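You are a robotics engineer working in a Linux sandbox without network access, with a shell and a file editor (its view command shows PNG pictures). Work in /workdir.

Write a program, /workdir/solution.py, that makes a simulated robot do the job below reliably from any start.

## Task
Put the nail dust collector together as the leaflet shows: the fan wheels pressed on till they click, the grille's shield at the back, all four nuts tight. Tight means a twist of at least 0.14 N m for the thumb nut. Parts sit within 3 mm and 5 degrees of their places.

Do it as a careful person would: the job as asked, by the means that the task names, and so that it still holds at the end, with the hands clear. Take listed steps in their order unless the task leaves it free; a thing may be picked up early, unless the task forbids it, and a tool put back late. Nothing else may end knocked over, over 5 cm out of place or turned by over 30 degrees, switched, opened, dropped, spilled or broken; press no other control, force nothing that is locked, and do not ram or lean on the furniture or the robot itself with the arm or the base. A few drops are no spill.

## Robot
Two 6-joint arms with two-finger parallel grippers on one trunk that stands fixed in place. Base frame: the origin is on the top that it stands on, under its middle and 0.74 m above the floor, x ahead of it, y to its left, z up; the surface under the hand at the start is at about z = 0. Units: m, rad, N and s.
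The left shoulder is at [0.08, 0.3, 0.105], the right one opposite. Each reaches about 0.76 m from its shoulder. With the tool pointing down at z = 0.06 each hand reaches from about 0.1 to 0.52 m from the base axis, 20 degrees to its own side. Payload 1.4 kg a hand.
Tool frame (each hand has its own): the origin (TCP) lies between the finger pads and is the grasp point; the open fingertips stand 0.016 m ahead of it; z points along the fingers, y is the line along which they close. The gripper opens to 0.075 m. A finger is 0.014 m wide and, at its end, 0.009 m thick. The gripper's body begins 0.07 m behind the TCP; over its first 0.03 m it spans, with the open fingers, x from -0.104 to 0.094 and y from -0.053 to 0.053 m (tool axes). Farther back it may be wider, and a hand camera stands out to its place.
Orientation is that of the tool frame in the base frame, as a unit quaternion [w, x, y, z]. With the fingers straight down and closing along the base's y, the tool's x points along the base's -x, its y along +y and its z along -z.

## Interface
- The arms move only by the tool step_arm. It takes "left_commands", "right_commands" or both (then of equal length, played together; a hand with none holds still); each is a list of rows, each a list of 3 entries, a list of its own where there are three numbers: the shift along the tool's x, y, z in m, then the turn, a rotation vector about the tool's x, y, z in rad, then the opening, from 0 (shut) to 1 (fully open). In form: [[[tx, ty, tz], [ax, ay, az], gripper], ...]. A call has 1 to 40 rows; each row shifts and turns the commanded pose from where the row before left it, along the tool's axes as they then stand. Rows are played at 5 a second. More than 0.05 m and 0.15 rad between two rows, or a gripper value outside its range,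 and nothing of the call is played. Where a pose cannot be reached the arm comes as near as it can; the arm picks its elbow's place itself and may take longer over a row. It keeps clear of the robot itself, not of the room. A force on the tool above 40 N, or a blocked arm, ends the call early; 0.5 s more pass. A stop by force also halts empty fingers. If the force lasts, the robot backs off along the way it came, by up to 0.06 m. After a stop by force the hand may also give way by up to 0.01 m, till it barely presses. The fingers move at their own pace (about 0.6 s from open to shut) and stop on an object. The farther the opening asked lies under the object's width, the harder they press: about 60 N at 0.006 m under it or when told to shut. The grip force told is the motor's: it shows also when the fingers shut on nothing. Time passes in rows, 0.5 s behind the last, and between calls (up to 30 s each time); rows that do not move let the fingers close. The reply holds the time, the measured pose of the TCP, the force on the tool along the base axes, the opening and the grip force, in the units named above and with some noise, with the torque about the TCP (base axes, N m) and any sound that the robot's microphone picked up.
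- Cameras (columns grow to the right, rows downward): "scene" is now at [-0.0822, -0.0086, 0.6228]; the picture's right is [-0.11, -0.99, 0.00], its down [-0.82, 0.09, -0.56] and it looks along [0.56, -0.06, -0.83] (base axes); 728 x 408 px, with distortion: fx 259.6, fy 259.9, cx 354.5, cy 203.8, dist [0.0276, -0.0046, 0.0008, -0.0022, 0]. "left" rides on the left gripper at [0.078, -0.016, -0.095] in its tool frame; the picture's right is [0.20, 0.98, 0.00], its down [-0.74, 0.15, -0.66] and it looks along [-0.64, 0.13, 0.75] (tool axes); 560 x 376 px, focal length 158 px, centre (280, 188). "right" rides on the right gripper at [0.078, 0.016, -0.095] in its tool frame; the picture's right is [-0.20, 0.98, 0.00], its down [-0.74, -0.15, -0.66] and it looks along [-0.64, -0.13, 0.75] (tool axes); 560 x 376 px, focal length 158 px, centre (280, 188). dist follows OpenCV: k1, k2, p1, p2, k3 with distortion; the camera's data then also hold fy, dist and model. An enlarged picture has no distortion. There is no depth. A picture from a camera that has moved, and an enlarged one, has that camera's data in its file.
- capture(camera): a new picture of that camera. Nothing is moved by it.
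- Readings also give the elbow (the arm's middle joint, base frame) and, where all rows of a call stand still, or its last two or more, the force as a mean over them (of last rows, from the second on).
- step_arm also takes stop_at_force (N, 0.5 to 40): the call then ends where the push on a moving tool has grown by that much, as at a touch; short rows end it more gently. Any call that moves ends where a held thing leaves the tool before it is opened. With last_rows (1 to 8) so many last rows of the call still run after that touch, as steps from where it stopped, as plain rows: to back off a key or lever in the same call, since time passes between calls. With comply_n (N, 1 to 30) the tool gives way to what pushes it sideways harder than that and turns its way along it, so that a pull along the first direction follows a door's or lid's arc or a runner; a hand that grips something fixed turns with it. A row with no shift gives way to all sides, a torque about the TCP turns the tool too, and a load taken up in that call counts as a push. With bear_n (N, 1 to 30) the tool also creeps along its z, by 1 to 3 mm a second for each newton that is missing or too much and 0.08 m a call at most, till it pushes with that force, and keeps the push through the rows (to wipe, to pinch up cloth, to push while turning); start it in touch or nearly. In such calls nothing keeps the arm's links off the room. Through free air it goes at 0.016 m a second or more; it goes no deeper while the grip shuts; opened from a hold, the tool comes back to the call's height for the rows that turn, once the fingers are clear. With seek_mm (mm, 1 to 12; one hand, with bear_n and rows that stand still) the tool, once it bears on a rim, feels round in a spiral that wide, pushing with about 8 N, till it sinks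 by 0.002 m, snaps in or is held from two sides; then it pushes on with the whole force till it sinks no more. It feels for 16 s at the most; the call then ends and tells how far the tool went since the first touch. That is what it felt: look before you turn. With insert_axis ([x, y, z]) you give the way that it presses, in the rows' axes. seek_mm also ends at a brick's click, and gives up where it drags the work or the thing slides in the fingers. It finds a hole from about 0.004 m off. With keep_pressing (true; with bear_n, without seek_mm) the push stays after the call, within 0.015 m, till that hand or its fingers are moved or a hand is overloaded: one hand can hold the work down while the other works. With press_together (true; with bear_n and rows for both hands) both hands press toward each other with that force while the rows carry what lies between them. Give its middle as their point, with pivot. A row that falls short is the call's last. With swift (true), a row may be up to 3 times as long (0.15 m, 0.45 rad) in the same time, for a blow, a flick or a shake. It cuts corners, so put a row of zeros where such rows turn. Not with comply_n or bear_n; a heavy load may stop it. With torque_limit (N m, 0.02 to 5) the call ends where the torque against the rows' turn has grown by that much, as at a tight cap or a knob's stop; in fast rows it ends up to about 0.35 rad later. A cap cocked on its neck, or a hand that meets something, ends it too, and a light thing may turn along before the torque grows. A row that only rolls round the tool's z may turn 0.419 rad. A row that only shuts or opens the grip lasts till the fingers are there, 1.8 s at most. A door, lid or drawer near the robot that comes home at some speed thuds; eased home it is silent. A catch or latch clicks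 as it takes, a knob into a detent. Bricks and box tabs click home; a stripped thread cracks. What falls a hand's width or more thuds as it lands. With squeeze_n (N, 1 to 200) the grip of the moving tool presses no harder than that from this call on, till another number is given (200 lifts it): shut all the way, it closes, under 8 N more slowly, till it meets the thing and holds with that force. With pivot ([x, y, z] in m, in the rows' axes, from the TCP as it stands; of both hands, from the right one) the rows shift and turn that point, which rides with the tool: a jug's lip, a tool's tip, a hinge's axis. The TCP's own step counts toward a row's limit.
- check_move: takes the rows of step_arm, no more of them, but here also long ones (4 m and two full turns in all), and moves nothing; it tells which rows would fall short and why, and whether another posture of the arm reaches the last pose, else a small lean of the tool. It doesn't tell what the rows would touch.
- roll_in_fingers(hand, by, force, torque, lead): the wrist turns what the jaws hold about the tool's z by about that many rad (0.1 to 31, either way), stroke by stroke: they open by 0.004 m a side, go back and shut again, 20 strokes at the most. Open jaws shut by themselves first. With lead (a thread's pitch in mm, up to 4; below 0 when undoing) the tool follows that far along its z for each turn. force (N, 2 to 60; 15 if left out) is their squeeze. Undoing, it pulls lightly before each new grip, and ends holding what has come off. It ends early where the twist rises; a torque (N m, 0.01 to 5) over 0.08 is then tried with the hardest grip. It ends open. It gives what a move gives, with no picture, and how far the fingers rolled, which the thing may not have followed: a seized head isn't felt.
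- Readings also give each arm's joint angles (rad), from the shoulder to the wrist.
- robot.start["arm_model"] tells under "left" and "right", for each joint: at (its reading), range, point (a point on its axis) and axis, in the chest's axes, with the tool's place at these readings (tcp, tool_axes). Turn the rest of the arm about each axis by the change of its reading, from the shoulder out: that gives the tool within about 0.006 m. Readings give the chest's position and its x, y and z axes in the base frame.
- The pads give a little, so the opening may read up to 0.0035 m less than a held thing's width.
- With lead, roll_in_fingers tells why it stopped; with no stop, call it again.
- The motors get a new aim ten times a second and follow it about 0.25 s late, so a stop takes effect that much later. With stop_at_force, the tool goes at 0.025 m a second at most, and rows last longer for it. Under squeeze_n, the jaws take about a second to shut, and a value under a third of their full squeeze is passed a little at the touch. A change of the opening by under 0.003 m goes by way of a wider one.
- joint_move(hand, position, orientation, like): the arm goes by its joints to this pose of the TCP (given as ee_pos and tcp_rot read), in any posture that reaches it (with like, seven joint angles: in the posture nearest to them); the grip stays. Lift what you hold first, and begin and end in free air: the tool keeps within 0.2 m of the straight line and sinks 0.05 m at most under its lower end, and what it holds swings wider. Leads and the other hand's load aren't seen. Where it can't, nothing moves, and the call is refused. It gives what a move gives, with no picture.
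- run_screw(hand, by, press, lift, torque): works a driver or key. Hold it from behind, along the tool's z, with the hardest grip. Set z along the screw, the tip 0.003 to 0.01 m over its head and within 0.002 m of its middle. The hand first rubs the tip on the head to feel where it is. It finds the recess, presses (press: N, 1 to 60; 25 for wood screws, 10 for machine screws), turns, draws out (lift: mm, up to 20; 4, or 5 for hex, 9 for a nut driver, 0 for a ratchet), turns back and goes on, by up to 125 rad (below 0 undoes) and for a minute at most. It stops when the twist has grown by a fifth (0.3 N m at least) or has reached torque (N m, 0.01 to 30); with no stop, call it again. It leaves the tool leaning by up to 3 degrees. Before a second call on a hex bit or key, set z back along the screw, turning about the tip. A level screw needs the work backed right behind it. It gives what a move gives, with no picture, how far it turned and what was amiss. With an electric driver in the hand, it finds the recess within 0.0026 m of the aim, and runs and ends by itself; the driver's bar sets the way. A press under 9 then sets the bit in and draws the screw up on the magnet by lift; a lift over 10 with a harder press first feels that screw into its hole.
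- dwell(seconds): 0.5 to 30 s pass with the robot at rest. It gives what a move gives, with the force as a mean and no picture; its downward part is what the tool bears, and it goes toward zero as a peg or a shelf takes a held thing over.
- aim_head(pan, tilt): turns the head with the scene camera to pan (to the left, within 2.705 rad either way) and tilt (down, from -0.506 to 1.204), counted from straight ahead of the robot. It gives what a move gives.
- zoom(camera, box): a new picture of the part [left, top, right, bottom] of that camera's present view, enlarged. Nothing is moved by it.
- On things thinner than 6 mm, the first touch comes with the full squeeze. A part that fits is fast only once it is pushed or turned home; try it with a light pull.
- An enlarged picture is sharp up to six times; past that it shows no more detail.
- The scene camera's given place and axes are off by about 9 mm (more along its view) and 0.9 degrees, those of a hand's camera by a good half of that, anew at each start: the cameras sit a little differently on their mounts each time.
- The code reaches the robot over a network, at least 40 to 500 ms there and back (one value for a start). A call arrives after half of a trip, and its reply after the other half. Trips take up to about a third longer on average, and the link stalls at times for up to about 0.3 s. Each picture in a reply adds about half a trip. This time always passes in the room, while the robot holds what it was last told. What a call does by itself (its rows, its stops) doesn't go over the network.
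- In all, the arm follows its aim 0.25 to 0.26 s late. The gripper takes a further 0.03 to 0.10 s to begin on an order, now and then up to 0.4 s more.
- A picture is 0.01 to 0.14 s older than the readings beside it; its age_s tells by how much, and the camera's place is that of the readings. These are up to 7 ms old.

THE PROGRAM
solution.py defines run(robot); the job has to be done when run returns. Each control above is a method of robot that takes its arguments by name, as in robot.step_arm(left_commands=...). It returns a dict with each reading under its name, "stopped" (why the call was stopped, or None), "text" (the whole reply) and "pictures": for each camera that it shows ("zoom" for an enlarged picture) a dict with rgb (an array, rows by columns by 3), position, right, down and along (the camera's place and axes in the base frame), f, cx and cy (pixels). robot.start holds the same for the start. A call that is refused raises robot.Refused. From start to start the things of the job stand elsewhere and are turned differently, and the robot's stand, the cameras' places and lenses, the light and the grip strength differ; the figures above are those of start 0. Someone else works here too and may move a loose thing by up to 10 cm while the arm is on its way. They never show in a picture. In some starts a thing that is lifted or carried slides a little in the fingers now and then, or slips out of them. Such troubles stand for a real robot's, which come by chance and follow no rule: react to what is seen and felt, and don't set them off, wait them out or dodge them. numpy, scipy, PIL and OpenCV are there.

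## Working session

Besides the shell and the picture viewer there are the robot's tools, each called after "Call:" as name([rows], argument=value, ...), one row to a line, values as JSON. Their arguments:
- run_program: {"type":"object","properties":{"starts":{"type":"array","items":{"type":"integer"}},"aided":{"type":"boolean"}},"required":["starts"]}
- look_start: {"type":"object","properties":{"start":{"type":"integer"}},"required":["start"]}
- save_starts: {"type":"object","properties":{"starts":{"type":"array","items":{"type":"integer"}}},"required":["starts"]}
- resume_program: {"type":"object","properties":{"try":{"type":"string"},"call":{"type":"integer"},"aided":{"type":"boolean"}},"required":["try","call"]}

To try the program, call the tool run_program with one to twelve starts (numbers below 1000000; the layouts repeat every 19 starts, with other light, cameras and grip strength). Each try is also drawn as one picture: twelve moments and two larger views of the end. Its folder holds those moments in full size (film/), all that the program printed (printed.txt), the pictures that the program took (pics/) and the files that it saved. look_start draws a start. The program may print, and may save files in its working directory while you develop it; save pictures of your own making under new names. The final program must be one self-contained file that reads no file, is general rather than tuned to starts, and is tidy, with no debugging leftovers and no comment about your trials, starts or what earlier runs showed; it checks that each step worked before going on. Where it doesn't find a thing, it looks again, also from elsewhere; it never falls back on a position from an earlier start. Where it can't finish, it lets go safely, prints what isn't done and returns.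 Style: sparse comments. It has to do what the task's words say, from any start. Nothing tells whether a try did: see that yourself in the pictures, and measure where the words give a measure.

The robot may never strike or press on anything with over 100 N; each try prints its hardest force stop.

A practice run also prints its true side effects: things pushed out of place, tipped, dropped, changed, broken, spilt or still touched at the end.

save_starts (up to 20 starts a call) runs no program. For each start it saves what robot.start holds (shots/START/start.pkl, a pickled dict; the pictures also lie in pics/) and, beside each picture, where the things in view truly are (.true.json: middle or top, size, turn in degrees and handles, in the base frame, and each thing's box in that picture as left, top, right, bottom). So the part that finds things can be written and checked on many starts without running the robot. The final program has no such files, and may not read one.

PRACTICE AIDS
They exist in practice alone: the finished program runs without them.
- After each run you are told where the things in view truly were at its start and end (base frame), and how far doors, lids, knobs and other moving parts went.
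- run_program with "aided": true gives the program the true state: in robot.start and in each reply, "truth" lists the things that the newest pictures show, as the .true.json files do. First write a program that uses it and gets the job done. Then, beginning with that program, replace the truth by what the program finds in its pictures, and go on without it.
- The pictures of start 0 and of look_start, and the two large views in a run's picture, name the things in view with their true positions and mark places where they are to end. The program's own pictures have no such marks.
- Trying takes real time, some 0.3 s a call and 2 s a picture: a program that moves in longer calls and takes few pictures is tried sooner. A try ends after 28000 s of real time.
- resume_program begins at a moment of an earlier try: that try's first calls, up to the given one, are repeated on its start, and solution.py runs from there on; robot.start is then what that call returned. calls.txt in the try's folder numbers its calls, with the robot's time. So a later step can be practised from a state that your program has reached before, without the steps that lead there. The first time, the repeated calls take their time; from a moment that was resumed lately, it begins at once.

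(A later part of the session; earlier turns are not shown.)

View /workdir/view/a.png

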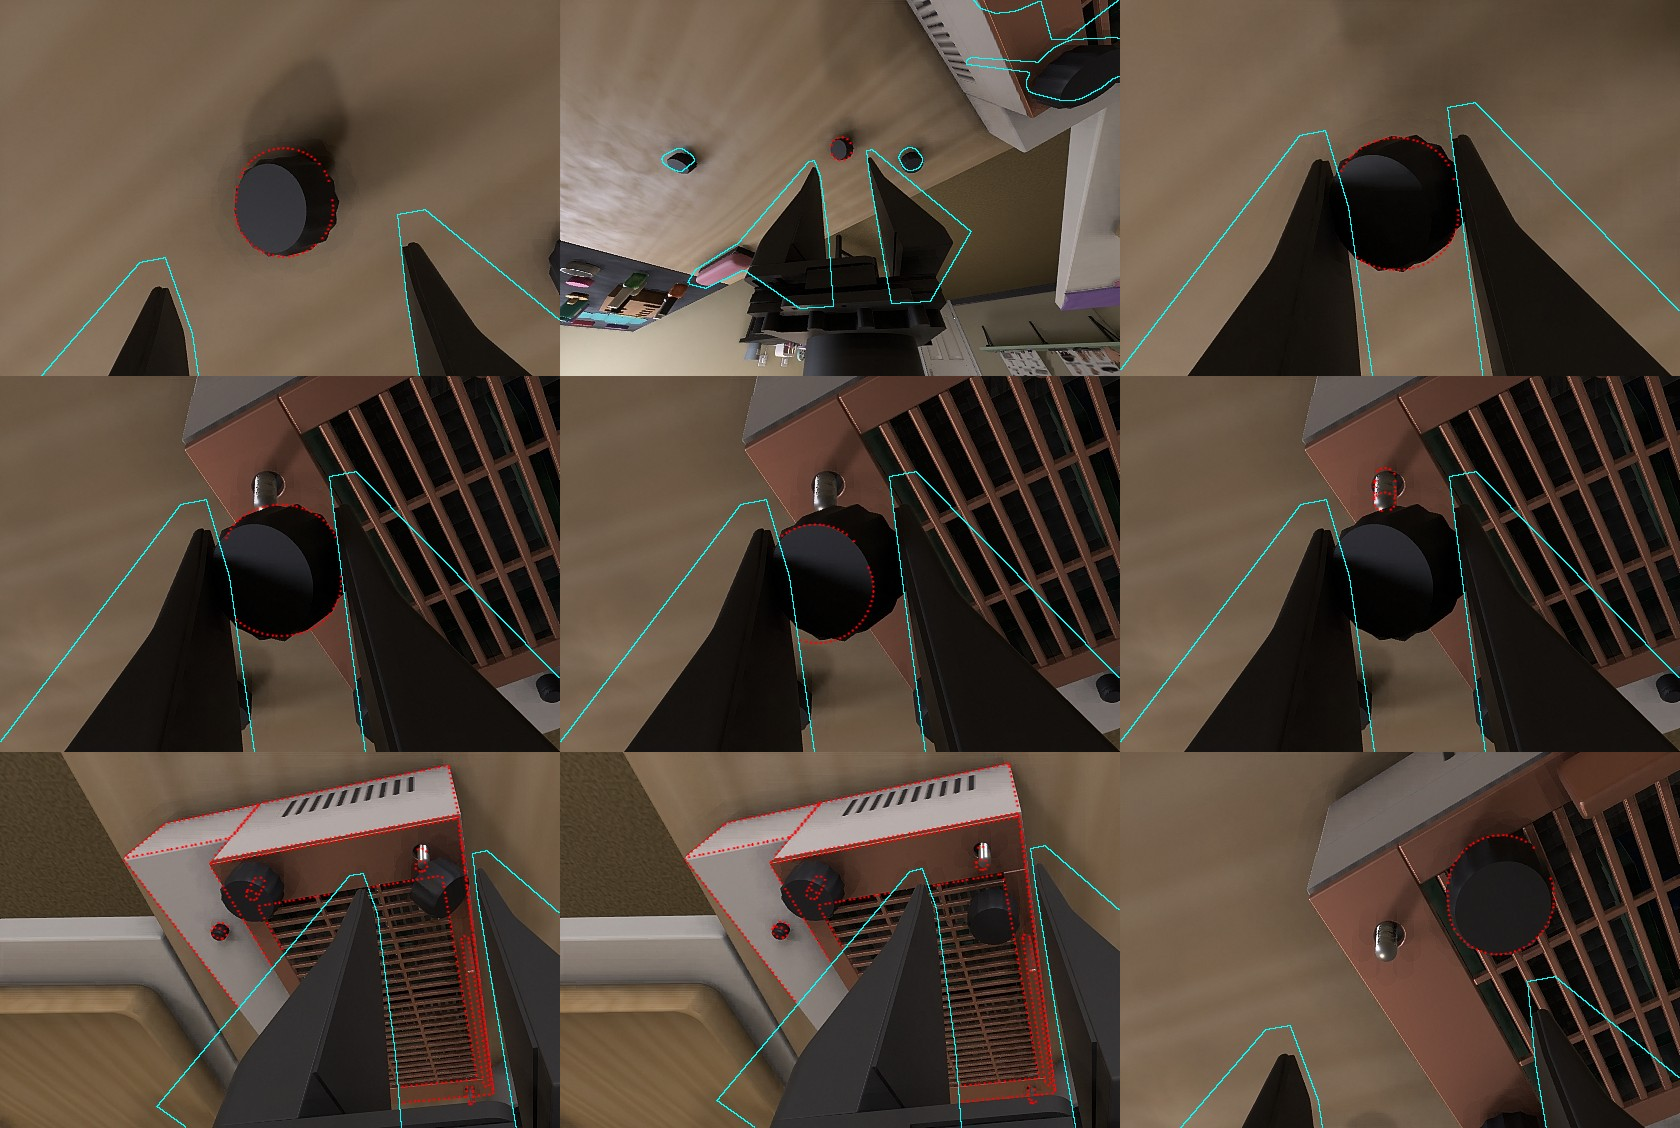

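```bash
cd /workdir; ls; ls src dev keep runs | head -150; wc -l src/*.py; cat dev/mk.py; cat dev/hook.py
```

```text
__pycache__
bak
dev
keep
pics
runs
shots
solution.py
src
start0
view
dev:
D15.pkl
ba.py
ba2.py
base.py
common.py
dry.py
dry.sh
e1.py
e10.py
e11.py
e12.py
e13.py
e14.py
e15.py
e16.py
e17.py
e18.py
e19.py
e2.py
e20.py
e3.py
e4.py
e5.py
e6.py
e7.py
e8.py
e9.py
ed.py
f.sh
hook.py
k0.py
kin.py
l.sh
lay.py
lib.py
log.py
mk.py
o.py
q.py
shapes.py
st.py
sv.py
t.py
t10.py
t11.py
t12.py
t13.py
t14.py
t15.py
t16.py
t17.py
t18.py
t19.py
t2.py
t20.py
t21.py
t22.py
t23.py
t24.py
t25.py
t26.py
t27.py
t28.py
t29.py
t3.py
t30.py
t31.py
t32.py
t4.py
t5.py
t6.py
t7.py
t8.py
t9.py
tn.py
tr.py
u10.py
u11.py
vis.py
vt.py
x1.py

keep:
042_start58
042_start59
042_start62
042_start64
042_start65
042_start66
042_start67
042_start68
042_start69
042_start70
042_start71
042_start72

runs:
002_start0
003_start0
004_start0
005_start0
005_start1
005_start2
006_start0
006_start7
006_start9
007_start0
007_start7
008_start7
009_start2
009_start7
010_start0
010_start7
011_start0
012_start19
012_start20
012_start21
012_start22
012_start23
012_start24
012_start25
012_start26
012_start27
012_start28
013_start2
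014_start2
014_start4
015_start0
015_start11
015_start14
015_start2
015_start7
015_start9
016_start2
016_start7
017_start2
018_start2
019_start2
020_start2
021_start2
022_start2
023_start2
024_start2
025_start2
026_start2
027_start2
028_start2
029_start2
030_start2
   209 src/s1_geom.py
   158 src/s2_shapes.py
   128 src/s3_view.py
   185 src/s4_arm.py
   114 src/s5_world.py
    99 src/s6_calib.py
   219 src/s7_spot.py
   232 src/s8_plan.py
   447 src/s9_job.py
   417 src/t1_fit.py
  2208 total
import sys,glob,base64
DEV={};extra=''
for a in sys.argv[1:]:
    k,v=a.split('=')
    if k=='state': DEV[k]=base64.b64encode(open(v,'rb').read()).decode()
    elif k=='exp': extra=open(v).read()
    else: DEV[k]=eval(v)
s=''.join(open(f).read() for f in sorted(glob.glob('/workdir/src/[st][1-9]*.py')))
open('/workdir/solution.py','w').write(s+f'\n\nDEV = {DEV!r}\n'+open('/workdir/dev/hook.py').read()+extra)


import pickle as _pickle, time as _time, base64 as _b64, zlib as _zlib, traceback as _tb
np.set_printoptions(precision=1, suppress=True, linewidth=200)
MMDEG = np.repeat([MM, DEG], 3)
class Logged:
    def __init__(s, robot, n=0):
        s._r = robot; s.start = robot.start; s.Refused = robot.Refused; s.n = n; s.clock = 0; s.log = []
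    def __getattr__(s, name):
        f = getattr(s._r, name)
        def g(**k):
            s.n += 1
            if s.clock > DEV.get('limit', 3400): raise KeyboardInterrupt
            r = f(**k); s.clock = r.get('clock', s.clock)
            s.log.append((s.n, name, k, {a: b for a, b in r.items() if a != 'pictures'}))
            if r.get('stopped'): note('STOPPED', name, r['stopped'])
            for line in r['text'].split('\n'):
                if 'thud' in line or 'crack' in line: note('HEARD', line)
            return r
        return g
_L = None
_file = open('log.txt', 'w')
_count = [0]
def note(*a, pic=None):
    tag = ''
    if pic:
        view, shape, T = pic; im = view.rgb.copy(); _count[0] += 1
        im[(view.mask > 0) & (cv2.erode(view.mask, np.ones((3, 3))) == 0)] = (0, 255, 255)
        try:
            for p in view.visible(shape, T, (), 5)[1]: cv2.circle(im, tuple(np.rint(p * 16).astype(int)), 9, (255, 0, 0), -1, cv2.LINE_AA, 4)
        except Exception: pass
        tag = f'#{_count[0]}'; cv2.imwrite(f'o{_count[0]:03d}.jpg', im[..., ::-1], [cv2.IMWRITE_JPEG_QUALITY, 90])
        if DEV.get('views', 1): _views.append((_count[0], _L.n, view.T, view.f, view.centre, T, _job and _job.arm.gap, _job and _job.arm.mount))
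    print(f'{_L.n} {_L.clock:.0f}s', *a, tag, file=_file, flush=True)
_views = []
_job = None
def checkpoint(job):
    robot = job.robot; job.robot = job.arm.robot = None; reply = job.arm.reply; job.arm.reply = {k: v for k, v in reply.items() if k != 'pictures'}
    def plain(o, seen):
        if isinstance(o, (Eyes, Arm, Calibration, Thing)):
            if id(o) in seen: return ('@ref', seen[id(o)])
            seen[id(o)] = len(seen); k = seen[id(o)]
            return ('@obj', type(o).__name__, k, {a: plain(b, seen) for a, b in o.__dict__.items() if a != 'shape'})
        if isinstance(o, list): return [plain(x, seen) for x in o]
        if isinstance(o, dict): return {a: plain(b, seen) for a, b in o.items()}
        return o
    whole = {k: (v if k != 'rgb' else v * 0) for k, v in robot.start['pictures']['right'].items()}
    open(f'state{_L.n}.z', 'wb').write(_zlib.compress(_pickle.dumps((_L.n, plain(job, {}), whole)), 9))
    job.robot = job.arm.robot = robot
    note('CHECKPOINT', len(job.seated))
    if 13 - len(job.todo()) >= DEV.get('until', 99): raise KeyboardInterrupt
def _restore(o, seen):
    if isinstance(o, tuple) and o and isinstance(o[0], str) and o[0] == '@ref': return seen[o[1]]
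    if isinstance(o, tuple) and o and isinstance(o[0], str) and o[0] == '@obj':
        x = seen[o[2]] = object.__new__(globals()[o[1]])
        for a, b in o[3].items(): setattr(x, a, _restore(b, seen))
        if o[1] == 'Thing': x.shape = SHAPES[x.kind]
        return x
    if isinstance(o, list): return [_restore(x, seen) for x in o]
    if isinstance(o, dict): return {a: _restore(b, seen) for a, b in o.items()}
    return o
def run(robot):
    global _L, _job
    t = _time.time(); _L = Logged(robot)
    if DEV.get('state'):
        _L.n, state, whole = _pickle.loads(_zlib.decompress(_b64.b64decode(DEV['state'])))
        _L.start = dict(robot.start, pictures={'right': whole})
        _job = _restore(state, {}); _job.robot = _job.arm.robot = _L; _job.calibration.apply()
        _job.arm.heard = ''
        if not hasattr(_job, 'troubles'): _job.troubles, _job.random, _job.source = 0, np.random.default_rng(0), None
        _job.__dict__.setdefault('ghosts', [])
        for x in _job.things: x.__dict__.setdefault('stud', None)
        if not hasattr(_job, 'ready'):
            _job.ready = True
            for x in _job.things: x.fast = x.seat is not None; x.turned = 0.
    else:
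        _job = Job(_L)
    try: (experiment if 'experiment' in globals() else Job.work)(_job)
    except KeyboardInterrupt: pass
    except Exception:
        note(_tb.format_exc()); print(_tb.format_exc()[-300:])
    finally:
        _pickle.dump((_L.log, _views), open('log.pkl', 'wb')); note('real', round(_time.time() - t), 'cpu', round(_time.process_time()))
```

```bash
cd /workdir; cat src/s1_geom.py src/s2_shapes.py src/s3_view.py
```

```text
"""Assembles the nail dust collector with the right arm."""
import re
from functools import cached_property
from itertools import islice, product

import cv2
import numpy as np

MM = 1e-3
DEG = np.pi / 180
UP = np.array([0, 0, 1.])


# ---------------------------------------------------------------- geometry

def unit(v):
    v = np.asarray(v, float)
    return v / np.maximum(np.linalg.norm(v, axis=-1, keepdims=True), 1e-12)


def skew(v):
    return np.array([[0, -v[2], v[1]], [v[2], 0, -v[0]], [-v[1], v[0], 0]])


def rot(v):
    return cv2.Rodrigues(np.asarray(v, float))[0]


def rotvec(R):
    v = np.array([R[2, 1] - R[1, 2], R[0, 2] - R[2, 0], R[1, 0] - R[0, 1]]) / 2
    sine, cosine = np.linalg.norm(v), (np.trace(R) - 1) / 2
    return v * np.arctan2(sine, cosine) / max(sine, 1e-12) if cosine > -.9 else cv2.Rodrigues(R)[0].ravel()


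def pose(p=(0, 0, 0), R=None):
    T = np.eye(4)
    T[:3, 3] = p
    if R is not None:
        T[:3, :3] = R
    return T


def flat(x, y, yaw=0., z=0.):
    return pose([x, y, z], rot([0, 0, yaw]))


def inv(T):
    return pose(-T[:3, :3].T @ T[:3, 3], T[:3, :3].T)


def move(T, P):
    return np.asarray(P, float) @ T[:3, :3].T + T[:3, 3]


def twist(x):
    return pose(x[:3], rot(x[3:6]))


def untwist(T):
    return np.r_[T[:3, 3], rotvec(T[:3, :3])]


def adjoint(T):
    R = T[:3, :3]
    return np.block([[R, skew(T[:3, 3]) @ R], [np.zeros((3, 3)), R]])


def raised(T, height):
    return pose(height * UP) @ T


def yaw_of(T):
    return np.arctan2(T[1, 0] - T[0, 1], T[0, 0] + T[1, 1])


def lean_of(T):
    return np.arccos(np.clip(T[2, 2], -1, 1))


def levelled(T, z=0.):
    return flat(T[0, 3], T[1, 3], yaw_of(T), z)


def on_level(T, eye, level):
    """A small part seen at T, slid along the line of sight to the height of another pose and turned like it."""
    middle = .01 * UP
    a, b = move(inv(level), eye), move(inv(level) @ T, middle)
    return level @ pose(a + (b - a) * (a[2] - middle[2]) / (a[2] - b[2]) - middle)


def wrap(angle, period=2 * np.pi):
    return (angle + period / 2) % period - period / 2


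def angle_between(A, B):
    return np.linalg.norm(rotvec(A[:3, :3].T @ B[:3, :3]))


def apart(A, B):
    return np.linalg.norm(A[:2, 3] - B[:2, 3])


# ---------------------------------------------------------------- kinematics of the right arm

FOOT = np.array([.06, -.3])
JOINT_POINTS = np.array([[.06, -.3, .064], [.08, -.3, .105], [.08, -.3, .369],
                         [.325, -.3, .429], [.3989, -.3, .429], [.4343, -.3, .429]])
JOINT_AXES = np.array([[0, 0, 1.], [0, 1, 0], [0, 1, 0], [0, 1, 0], [0, 0, -1], [1, 0, 0]])
Q_ZERO = np.array([0, 0, 1, 0, 1, 0]) * np.pi / 2
Q_LOW = np.array([-1.2, -1.45, .52, -1.46, .4, -1.96])
Q_HIGH = np.array([2.2, 1.95, 2.95, 1.46, 2.74, 1.96])
TOOL_ZERO = pose([.5653, -.3, .385], [[0, 0, 1], [0, 1, 0], [-1, 0, 0]])
BASE, SHOULDER = np.eye(6)[:2]
# The fingers as a stack of blocks: distance from the tip, extent backward and thickness, in mm.
FINGER = (0, 8, 9), (14.5, 32, 9.5), (32, 60, 17), (56, 92, 24)
# How far the arm stands from its nominal place; the calibration fills it in.
STAND = np.zeros(3)


def chain(q):
    """Tool pose, and a point on each joint's axis with its direction."""
    R, t = np.eye(3), STAND
    points, axes = [], []
    for p, a, angle in zip(JOINT_POINTS, JOINT_AXES, q - Q_ZERO):
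        points.append(R @ p + t)
        axes.append(R @ a)
        R = R @ rot(a * angle)
        t = points[-1] - R @ p
    return pose(t, R) @ TOOL_ZERO, np.array(points), np.array(axes)


def fk(q):
    return chain(q)[0]


def ik(T, slack=0.):
    wrist = move(T, [-.044, 0, -.1664]) - STAND
    q1 = np.arctan2(*(wrist[:2] - FOOT)[::-1])
    R = rot([0, 0, -q1]) @ T[:3, :3] @ TOOL_ZERO[:3, :3].T
    pitch = np.arctan2(-R[2, 0], R[0, 0])
    r = np.hypot(*(wrist[:2] - FOOT)) - .02 - .0739 * np.cos(pitch)
    z = wrist[2] - .105 + .0739 * np.sin(pitch)
    upper, fore = .264, np.hypot(.245, .06)
    cosine = (r * r + z * z - upper * upper - fore * fore) / (2 * upper * fore)
    if abs(cosine) > 1:
        return None
    bend = np.arccos(cosine)
    q2 = np.arctan2(r, z) - np.arctan2(fore * np.sin(bend), upper + fore * cosine)
    q3 = bend + np.arctan2(.06, .245)
    q = np.array([q1, q2, q3, pitch - q2 - q3 + np.pi / 2,
                  np.arccos(np.clip(R[1, 0], -1, 1)), np.arctan2(-R[1, 2], R[1, 1])])
    return q if np.all(q > Q_LOW - slack) and np.all(q < Q_HIGH + slack) else None


def sag(q):
    """How far the links bend beyond the motors under their own weight."""
    T, points, axes = chain(q)
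    centres = np.array([points[1:3].mean(0), points[2:4].mean(0), points[4], move(T, [-.03, 0, -.09])])
    masses = np.array([1.2, 1, .4, .9]) * (np.arange(6)[:, None] < [2, 3, 4, 6])
    levers = masses @ centres - masses.sum(1, keepdims=True) * points
    return np.cross(levers, axes)[:, 2] * 9.8 * np.array([0, .07, .08, .2, .3, 0]) * DEG


def shifted(q, step):
    """The posture that moves the tool by a small step, giving up some of its direction at a joint's limit."""
    goal = pose(step) @ fk(q)
    exact = ik(goal)
    if exact is not None:
        return exact
    for _ in range(3):
        T, points, axes = chain(q)
        J = np.c_[np.cross(axes, T[:3, 3] - points), axes * .05].T
        miss = np.r_[goal[:3, 3] - T[:3, 3], rotvec(goal[:3, :3] @ T[:3, :3].T) * .05]
        for _ in range(2):
            new = q + J.T @ np.linalg.solve(J @ J.T + 1e-5 * np.eye(6), miss)
            J = J * ((new > Q_LOW) & (new < Q_HIGH))
        q = np.clip(new, Q_LOW, Q_HIGH)
    return q


def above(q, height):
    for _ in range(4):
        q = shifted(q, UP * height / 4)
    return q


def polar(reach, bearing):
    return FOOT + reach * np.array([np.cos(bearing), np.sin(bearing)])


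def reach_of(T):
    return np.linalg.norm(T[:2, 3] - FOOT)


def bearing_of(T):
    return np.arctan2(*(T[:2, 3] - FOOT)[::-1])


def hand_points(gap):
    """Points on the surface of the fingers, the gripper's body and its camera, in the tool frame."""
    points = []
    for s, back, thick in FINGER:
        for side, y in product((-1, 1), gap / MM / 2 + np.linspace(0, thick, 2 + (thick > 10))):
            points += [(x, side * y, 16 - s) for x in np.linspace(-back, 7 + s * .08, int(back / 7) + 2)]
            points += [(8 + s * .08, side * y, 8 - s * 1.1)]
    points += [(x, y, z) for x in (-104, -75, -45, -15, 16) for y in (-53, -26, 0, 26, 53) for z in (-70, -100)]
    points += [(x, y, z) for x in (45, 70, 96) for y in (-3, 37) for z in (-84, -120)]
    points += [(x - 44, y, z) for x, y in ((38, 0), (0, 38), (-38, 0), (0, -38)) for z in (-135, -175)]
    return np.array(points) * MM


# ---------------------------------------------------------------- shapes of the parts

class Shape:
    """Upright boxes (x, y, width, depth, top) and discs (x, y, diameter, top) in mm; later ones override earlier."""

    def __init__(self, *prisms, slatted=False):
        self.prisms, self.slatted = [np.array(p, float) * MM for p in prisms], slatted
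        self.top = max(p[-1] for p in self.prisms)
        self.half = np.max([np.abs(p[:2]) + (p[2:4] if len(p) == 5 else p[2]) / 2 for p in self.prisms], 0)
        self.round = len(self.prisms[0]) == 4

    def height(self, xy):
        h = np.zeros(xy.shape[:-1])
        for p in self.prisms:
            dx, dy = np.abs(xy[..., 0] - p[0]), np.abs(xy[..., 1] - p[1])
            h[np.hypot(dx, dy) < p[2] / 2 if len(p) == 4 else (dx < p[2] / 2) & (dy < p[3] / 2)] = p[-1]
        return h

    @cached_property
    def grid(self):
        gx, gy = (np.arange(-h - MM, h + MM, MM / 2) for h in self.half)
        return self.height(np.stack(np.meshgrid(gx, gy, indexing='ij'), -1))

    def lookup(self, xy):
        i = np.clip(np.rint((xy + self.half + MM) / (MM / 2)).astype(int), 0, np.array(self.grid.shape) - 1)
        return self.grid[i[..., 0], i[..., 1]]

    @cached_property
    def sole(self):
        gx, gy = (np.linspace(-h, h, int(h / .008) + 3) for h in self.half)
        xy = np.stack(np.meshgrid(gx, gy), -1).reshape(-1, 2)
        if self.round:
            xy = unit(xy) * np.abs(xy).max(1, keepdims=True)
        return np.c_[xy, np.zeros(len(xy))]

    @staticmethod
    def upright_edge(xy, low, high):
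        z = np.linspace(low, high, max(0, int((high - low) / MM)) + 2)[2:-2]
        return np.c_[np.tile(xy, (len(z), 1)), z, np.tile([0, 0, 1, 1], (len(z), 1))]

    @cached_property
    def edges(self):
        """Rows of point, direction and the height of the wall that stands on the edge (1 where none does)."""
        edges = []
        for p in self.prisms:
            if len(p) == 4:
                a = np.linspace(0, 2 * np.pi, max(24, int(2 * np.pi * p[2] / MM)), endpoint=False)
                out = np.c_[np.cos(a), np.sin(a)]
                xy = p[:2] + out * p[2] / 2
            else:
                xy, out = [], []
                for n in np.array([[1., 0], [0, 1], [-1, 0], [0, -1]]):
                    t = n[::-1] * [-1, 1]
                    s = np.linspace(-1, 1, int(abs(t @ p[2:4]) / MM) + 2)[1:-1, None]
                    xy.append(p[:2] + (n + s * t) * p[2:4] / 2)
                    out.append(np.tile(n, (len(s), 1)))
                    corner = p[:2] + (n + t) * p[2:4] / 2
                    h = np.sort(self.height(corner + np.array([[1, 1], [1, -1], [-1, 1], [-1, -1]]) * .2 * MM))
                    edges.append(self.upright_edge(corner, *(h[2:] if h[3] - h[2] > h[1] - h[0] else h[:2])))
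                xy, out = np.vstack(xy), np.vstack(out)
            inner, outer = self.height(xy - out * .2 * MM), self.height(xy + out * .2 * MM)
            wall = np.abs(inner - outer)
            ok = (wall > .1 * MM) & (inner == p[-1])
            along = np.c_[-out[:, 1], out[:, 0], 0 * wall]
            edges.append(np.c_[xy, np.maximum(inner, outer), along, np.ones(len(xy))][ok])
            edges.append(np.c_[xy, np.minimum(inner, outer), along, wall][ok])
        return np.vstack(edges)

    def outline(self, eye):
        edges = [self.edges]
        for p in self.prisms:
            d = eye[:2] - p[:2]
            if len(p) == 4 and np.hypot(*d) > p[2]:
                for a in np.arctan2(d[1], d[0]) + np.array([1, -1]) * np.arccos(p[2] / 2 / np.hypot(*d)):
                    n = np.array([np.cos(a), np.sin(a)])
                    heights = self.lookup(p[:2] + n * (p[2] / 2 + np.array([[.45], [-.45]]) * MM))
                    edges.append(self.upright_edge(p[:2] + n * p[2] / 2, *heights))
        return np.vstack(edges)

    def solid(self, X):
        return self.lookup(X[..., :2]) > np.maximum(X[..., 2], 0) + .4 * MM

    def hides(self, P, eye, skip=1.2 * MM):
        ray = unit(eye - P) + 1e-9
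        a, b = (np.r_[-self.half, 0] - P) / ray, (np.r_[self.half, self.top] - P) / ray
        near, far = np.maximum(np.minimum(a, b).max(1), skip), np.maximum(a, b).min(1)
        hit = np.flatnonzero(far > near)
        s = near[hit, None] + (far - near)[hit, None] * np.linspace(0, 1, 40) ** 1.5
        X = P[hit, None] + ray[hit, None] * s[..., None]
        hidden = np.zeros(len(P), bool)
        hidden[hit] = self.solid(X).any(1)
        return hidden


def silhouette(skin, eye):
    X = (skin - eye) @ np.linalg.svd([skin.mean(0) - eye])[2].T
    ring = skin[cv2.convexHull((X[:, 1:] / X[:, :1]).astype(np.float32), returnPoints=False).ravel()]
    steps = np.roll(ring, -1, 0) - ring
    counts = (np.linalg.norm(steps, axis=1) / MM * 2).astype(int) + 1
    P = np.vstack([a + np.outer(np.arange(n) / n, step) for a, step, n in zip(ring, steps, counts)])
    return np.c_[P, np.repeat(unit(steps), counts, 0), np.ones(len(P))]


class Knob(Shape):
    """Too dark to show more than its outline, which begins at the height of its underside."""

    def __init__(self, underside, *discs):
        super().__init__(*discs)
        a = np.linspace(0, 2 * np.pi, 96, endpoint=False)
        rings = [(self.prisms[0][2], underside * MM)] + [p[2:] for p in self.prisms]
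        self.skin = np.vstack([np.c_[np.cos(a) * d / 2, np.sin(a) * d / 2, 0 * a + z] for d, z in rings])

    def outline(self, eye):
        return silhouette(self.skin, eye)


class Cushion(Shape):
    """A rounded block on a plate."""

    def __init__(self, plate, radii, top, powers):
        super().__init__((0, 0, 2 * radii[0], 2 * radii[1], top - 5), (0, 0, 1.8 * radii[0], 1.6 * radii[1], top))
        self.plate, self.radii, self.powers = Shape((0, 0, *plate)), np.array(radii) * MM, powers
        self.middle = (top - radii[2]) * MM * UP
        a, b = np.meshgrid(np.linspace(0, 2 * np.pi, 73), np.linspace(-1.5, 1.5, 31))
        rays = np.dstack([np.cos(a) * np.cos(b), np.sin(a) * np.cos(b), np.sin(b)]).reshape(-1, 3) * self.radii
        self.skin = self.middle + rays / self.gauge(self.middle + rays)[:, None]

    def gauge(self, X, inset=0.):
        (x, y, z), (m, n) = np.moveaxis(np.abs(X - self.middle) / (self.radii - inset), -1, 0), self.powers
        return ((x ** m + y ** m) ** (n / m) + z ** n) ** (1 / n)

    def solid(self, X):
        return self.plate.solid(X) | (self.gauge(X, .25 * MM) < 1)

    def outline(self, eye):
        return np.vstack([self.plate.edges, silhouette(self.skin, eye)])


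WELLS = [(-43.4, 29.5), (43.4, 29.5)]
STUDS = [(x, 29.5 + y) for x in (-98, 98) for y in (-36, 36)]
PINS = [*[(x, y, 4.6, 78.5) for x, y in STUDS], (-60, -57, 8, 46.4), (60, -57, 8, 46.4)]
SHAPES = {
    'case': Shape((0, -53.1, 220, 58.6, 42), (0, 29.3, 220, 106.2, 64.8), (0, 29.5, 171.5, 85.7, 41.4),
                  *[(x, y, d, z) for x, y in WELLS for d, z in ((78, 5.5), (43.1, 16.4), (36.1, 7.7))], *PINS),
    'closed': Shape((0, -53.1, 220, 58.6, 42), (0, 29.4, 220.6, 106.8, 64.8), (0, 29.4, 220, 106, 67.8),
                    (0, 29.5, 172, 86, 67.5), (0, 78.3, 100, 3.2, 92.8), *PINS),
    'motor': Shape((0, 0, 31.8, 18.6), (0, 0, 26.7, 19.7), (0, 0, 10, 19.9), (0, 0, 4.8, 27.5)),
    'wheel': Shape((0, 0, 73, 6.4), (0, 0, 70.1, 6.2), (0, 0, 23.3, 16)),
    'guard': Shape((0, 0, 169.6, 83.7, 2.8), (0, 0, 5.2, 83.7, 22)),
    'filter': Shape((0, 0, 78.4, 83.2, 8.8), (0, 0, 74.3, 78.4, 8.6), (0, 0, 6.2, 40.3, 20.3)),
    'grille': Shape((0, 0, 220, 106, 3), (0, 0, 172, 86, 2.7), (0, 48.8, 100, 3.2, 28),
                    *[(x, y - 29.5, 6.4, 0) for x, y in STUDS] * 3, slatted=True),
    'nut': Knob(5.3, (0, 0, 21.5, 14.7), (0, 0, 20.2, 16.5)),
    'rest': Cushion((192, 41.7, 13), (98.2, 22.5, 13.2), 35.4, (6.2, 3.7)),
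    'leaflet': Shape(*[(4, 4 * i, 436, 193 - 8 * i, 14.5 * i + 6) for i in range(19)]),
}


# ---------------------------------------------------------------- pictures and edge fitting

class View:
    def __init__(self, picture):
        rgb = np.asarray(picture['rgb'])
        self.f, self.centre = picture['f'], np.array([picture['cx'], picture['cy']]) - .5
        if picture.get('dist') is not None:
            ideal = np.array([[self.f, 0, self.centre[0]], [0, self.f, self.centre[1]], [0, 0, 1]])
            real = ideal.copy()
            real[1, 1] = picture['fy']
            rgb = cv2.undistort(rgb, real, np.asarray(picture['dist'], float), None, ideal)
        self.rgb = rgb
        self.size = np.array(rgb.shape[1::-1])
        self.log = np.log(cv2.GaussianBlur(rgb.astype(np.float32), (0, 0), .7) + 40)
        U, _, V = np.linalg.svd(np.c_[picture['right'], picture['down'], picture['along']])
        self.T = pose(picture['position'], U @ V)
        self.mask = np.zeros(rgb.shape[:2], np.uint8)

    def project(self, X):
        return X[..., :2] / np.maximum(X[..., 2:], 1e-3) * self.f + self.centre

    def shows(self, u, border=3):
        i = np.rint(np.clip(u, 0, self.size - 1)).astype(int)
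        return ((u > border) & (u < self.size - 1 - border)).all(-1) & (self.mask[i[..., 1], i[..., 0]] == 0)

    def cover(self, X):
        hull = cv2.convexHull(np.clip(self.project(X), -2e4, 2e4).astype(np.int32))
        cv2.fillConvexPoly(self.mask, hull, 1)

    @staticmethod
    def sample(image, u):
        u = u.astype(np.float32)
        return cv2.remap(image, u[..., 0], u[..., 1], cv2.INTER_LINEAR, borderMode=cv2.BORDER_REPLICATE)

    def visible(self, shape, T, others=(), gap=3., most=900):
        """Edge points in sight of a shape at T (camera frame), with their pixels and normals."""
        eye = inv(T)[:3, 3]
        E = shape.outline(eye)
        X = move(T, E[:, :3])
        u = self.project(X)
        along = self.project(X + E[:, 3:6] @ T[:3, :3].T * MM) - u
        normal = unit(along)[:, ::-1] * [-1, 1]
        wall = self.project(X + np.outer(np.minimum(E[:, 6], .02), T[:3, 2])) - u
        ok = (X[:, 2] > .03) & self.shows(u) & ((E[:, 6] == 1) | (np.abs((wall * normal).sum(1)) > 4))
        walk = np.cumsum(np.minimum(np.linalg.norm(np.diff(u, axis=0, prepend=u[:1]), axis=1) / gap, 1))
        ok &= np.diff(np.floor(walk), prepend=0) > 0
        ok &= np.cumsum(ok) % (ok.sum() // most + 1) == 0
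        ok[ok] = ~shape.hides(E[ok, :3], eye)
        for other, place in others:
            ok[ok] = ~other.hides(move(inv(place), X[ok]), inv(place)[:3, 3])
        return E[ok, :3], u[ok], normal[ok]

    def edges(self, u, normal, reach):
        """Offsets and strengths of the three strongest edges along each normal."""
        s = np.arange(-reach - 1, reach + 1.01, .5)
        line = u[:, None] + normal[:, None] * s[:, None]
        along = (normal[:, ::-1] * [-1, 1])[:, None]
        profile = sum(self.sample(self.log, line + along * k) for k in (-1.2, 0, 1.2)) / 3
        slope = np.linalg.norm(profile[:, 2:] - profile[:, :-2], axis=2)
        a, b, c = slope[:, :-2], slope[:, 1:-1], slope[:, 2:]
        peak = np.where((b > a) & (b >= c) & (b > .012) & self.shows(line[:, 2:-2], 1), b, 0)
        offset = s[2:-2] + .25 * (a - c) / np.minimum(a - 2 * b + c, -1e-9)
        best = np.argsort(-peak, 1)[:, :3]
        return np.take_along_axis(offset, best, 1), np.take_along_axis(peak, best, 1)

    def fit(self, shape, T, spread, reaches=(8, 4, 2.5), others=()):
        """Refines T on the picture's edges; spread is its uncertainty in the shape's own axes.

        Returns the pose, the share of the edges that were found and the information gained.
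        """
        guess, prior = T, np.diag(np.asarray(spread, float) ** -2)
        for reach in reaches:
            P, u, normal = self.visible(shape, T, others)
            if len(P) < 12:
                return guess, 0., 0 * prior
            offset, strength = self.edges(u, normal, reach)
            merit = np.minimum(strength / .08, 1) * np.sqrt(strength / np.maximum(strength[:, :1], 1e-9))
            rows = np.arange(len(P))
            for scale in np.geomspace(reach / 1.5, max(reach / 4, .6), 5):
                X = move(T, P)
                miss = ((self.project(X) - u) * normal).sum(1)[:, None] - offset
                vote = merit / (1 + (miss / scale) ** 2) ** 2
                miss, vote = miss[rows, vote.argmax(1)], vote.max(1)
                push = np.c_[normal, -(normal * X[:, :2] / X[:, 2:]).sum(1)] * self.f / X[:, 2:] @ T[:3, :3]
                J = np.c_[push, np.cross(P, push)]
                weighted = J.T * vote / (2 * scale) ** 2
                information = weighted @ J
                T = T @ twist(-np.linalg.solve(information + prior, weighted @ miss + prior @ untwist(inv(guess) @ T)))
        aligned = np.divide(*self.slopes(self.project(move(T, P))[None], normal))[0] > .85
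        found = (np.abs(miss) < 1) & (vote > .05) & aligned
        weakest = np.linalg.eigvals(np.linalg.solve(normal.T @ normal + np.eye(2), normal[found].T @ normal[found]))
        return T, (found.mean() + weakest.real.min()) / 2, information

    @cached_property
    def tints(self):
        r, g, b = np.moveaxis(np.log(cv2.GaussianBlur(self.rgb.astype(np.float32), (0, 0), .6) + 6), 2, 0)
        return np.dstack([r - g, g - b, (r + g + b) / 3])

    @cached_property
    def gradient(self):
        smooth = cv2.GaussianBlur(self.log, (0, 0), 1.2)
        gx, gy = (cv2.Sobel(smooth, cv2.CV_32F, *k) / 8 for k in ((1, 0), (0, 1)))
        return np.dstack([(gx * gx).sum(2), 2 * (gx * gy).sum(2), (gy * gy).sum(2)])

    def slopes(self, u, normal):
        """The squared gradient at each pixel along the normal, and in all."""
        xx, xy, yy = np.moveaxis(self.sample(self.gradient, u), -1, 0)
        a, b = np.moveaxis(normal.astype(np.float32), -1, 0)
        return np.maximum(xx * a * a + xy * a * b + yy * b * b, 0), xx + yy + 1e-9

    def strength(self, u, normal):
        across, total = self.slopes(u, normal)
        return np.minimum(np.sqrt(across) / .03, 1) * (across / (total + 1e-4)) ** 2

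    def search(self, shape, T, span, others=(), count=3):
        """The best matches as (score, pose) when the outline is shifted by up to span pixels."""
        P, _, normal = self.visible(shape, T, others, gap=6, most=500)
        if len(P) < 8:
            return [(0., T)]
        X = move(T, P)
        u = self.project(X)
        pan, tilt = (self.project(X @ rot(a / self.f).T) - u for a in np.eye(3)[:2])
        s = np.arange(-span, span + .1, 1.5)
        score = np.array([self.strength(u + a * pan + s[:, None, None] * tilt, normal).mean(1) for a in s])
        peaks = sorted(np.argwhere(score == cv2.dilate(score, np.ones((3, 3)))), key=lambda p: -score[tuple(p)])
        return [(score[i, j], pose(R=rot(np.array([s[i], s[j], 0]) / self.f)) @ T) for i, j in peaks[:count]]
```

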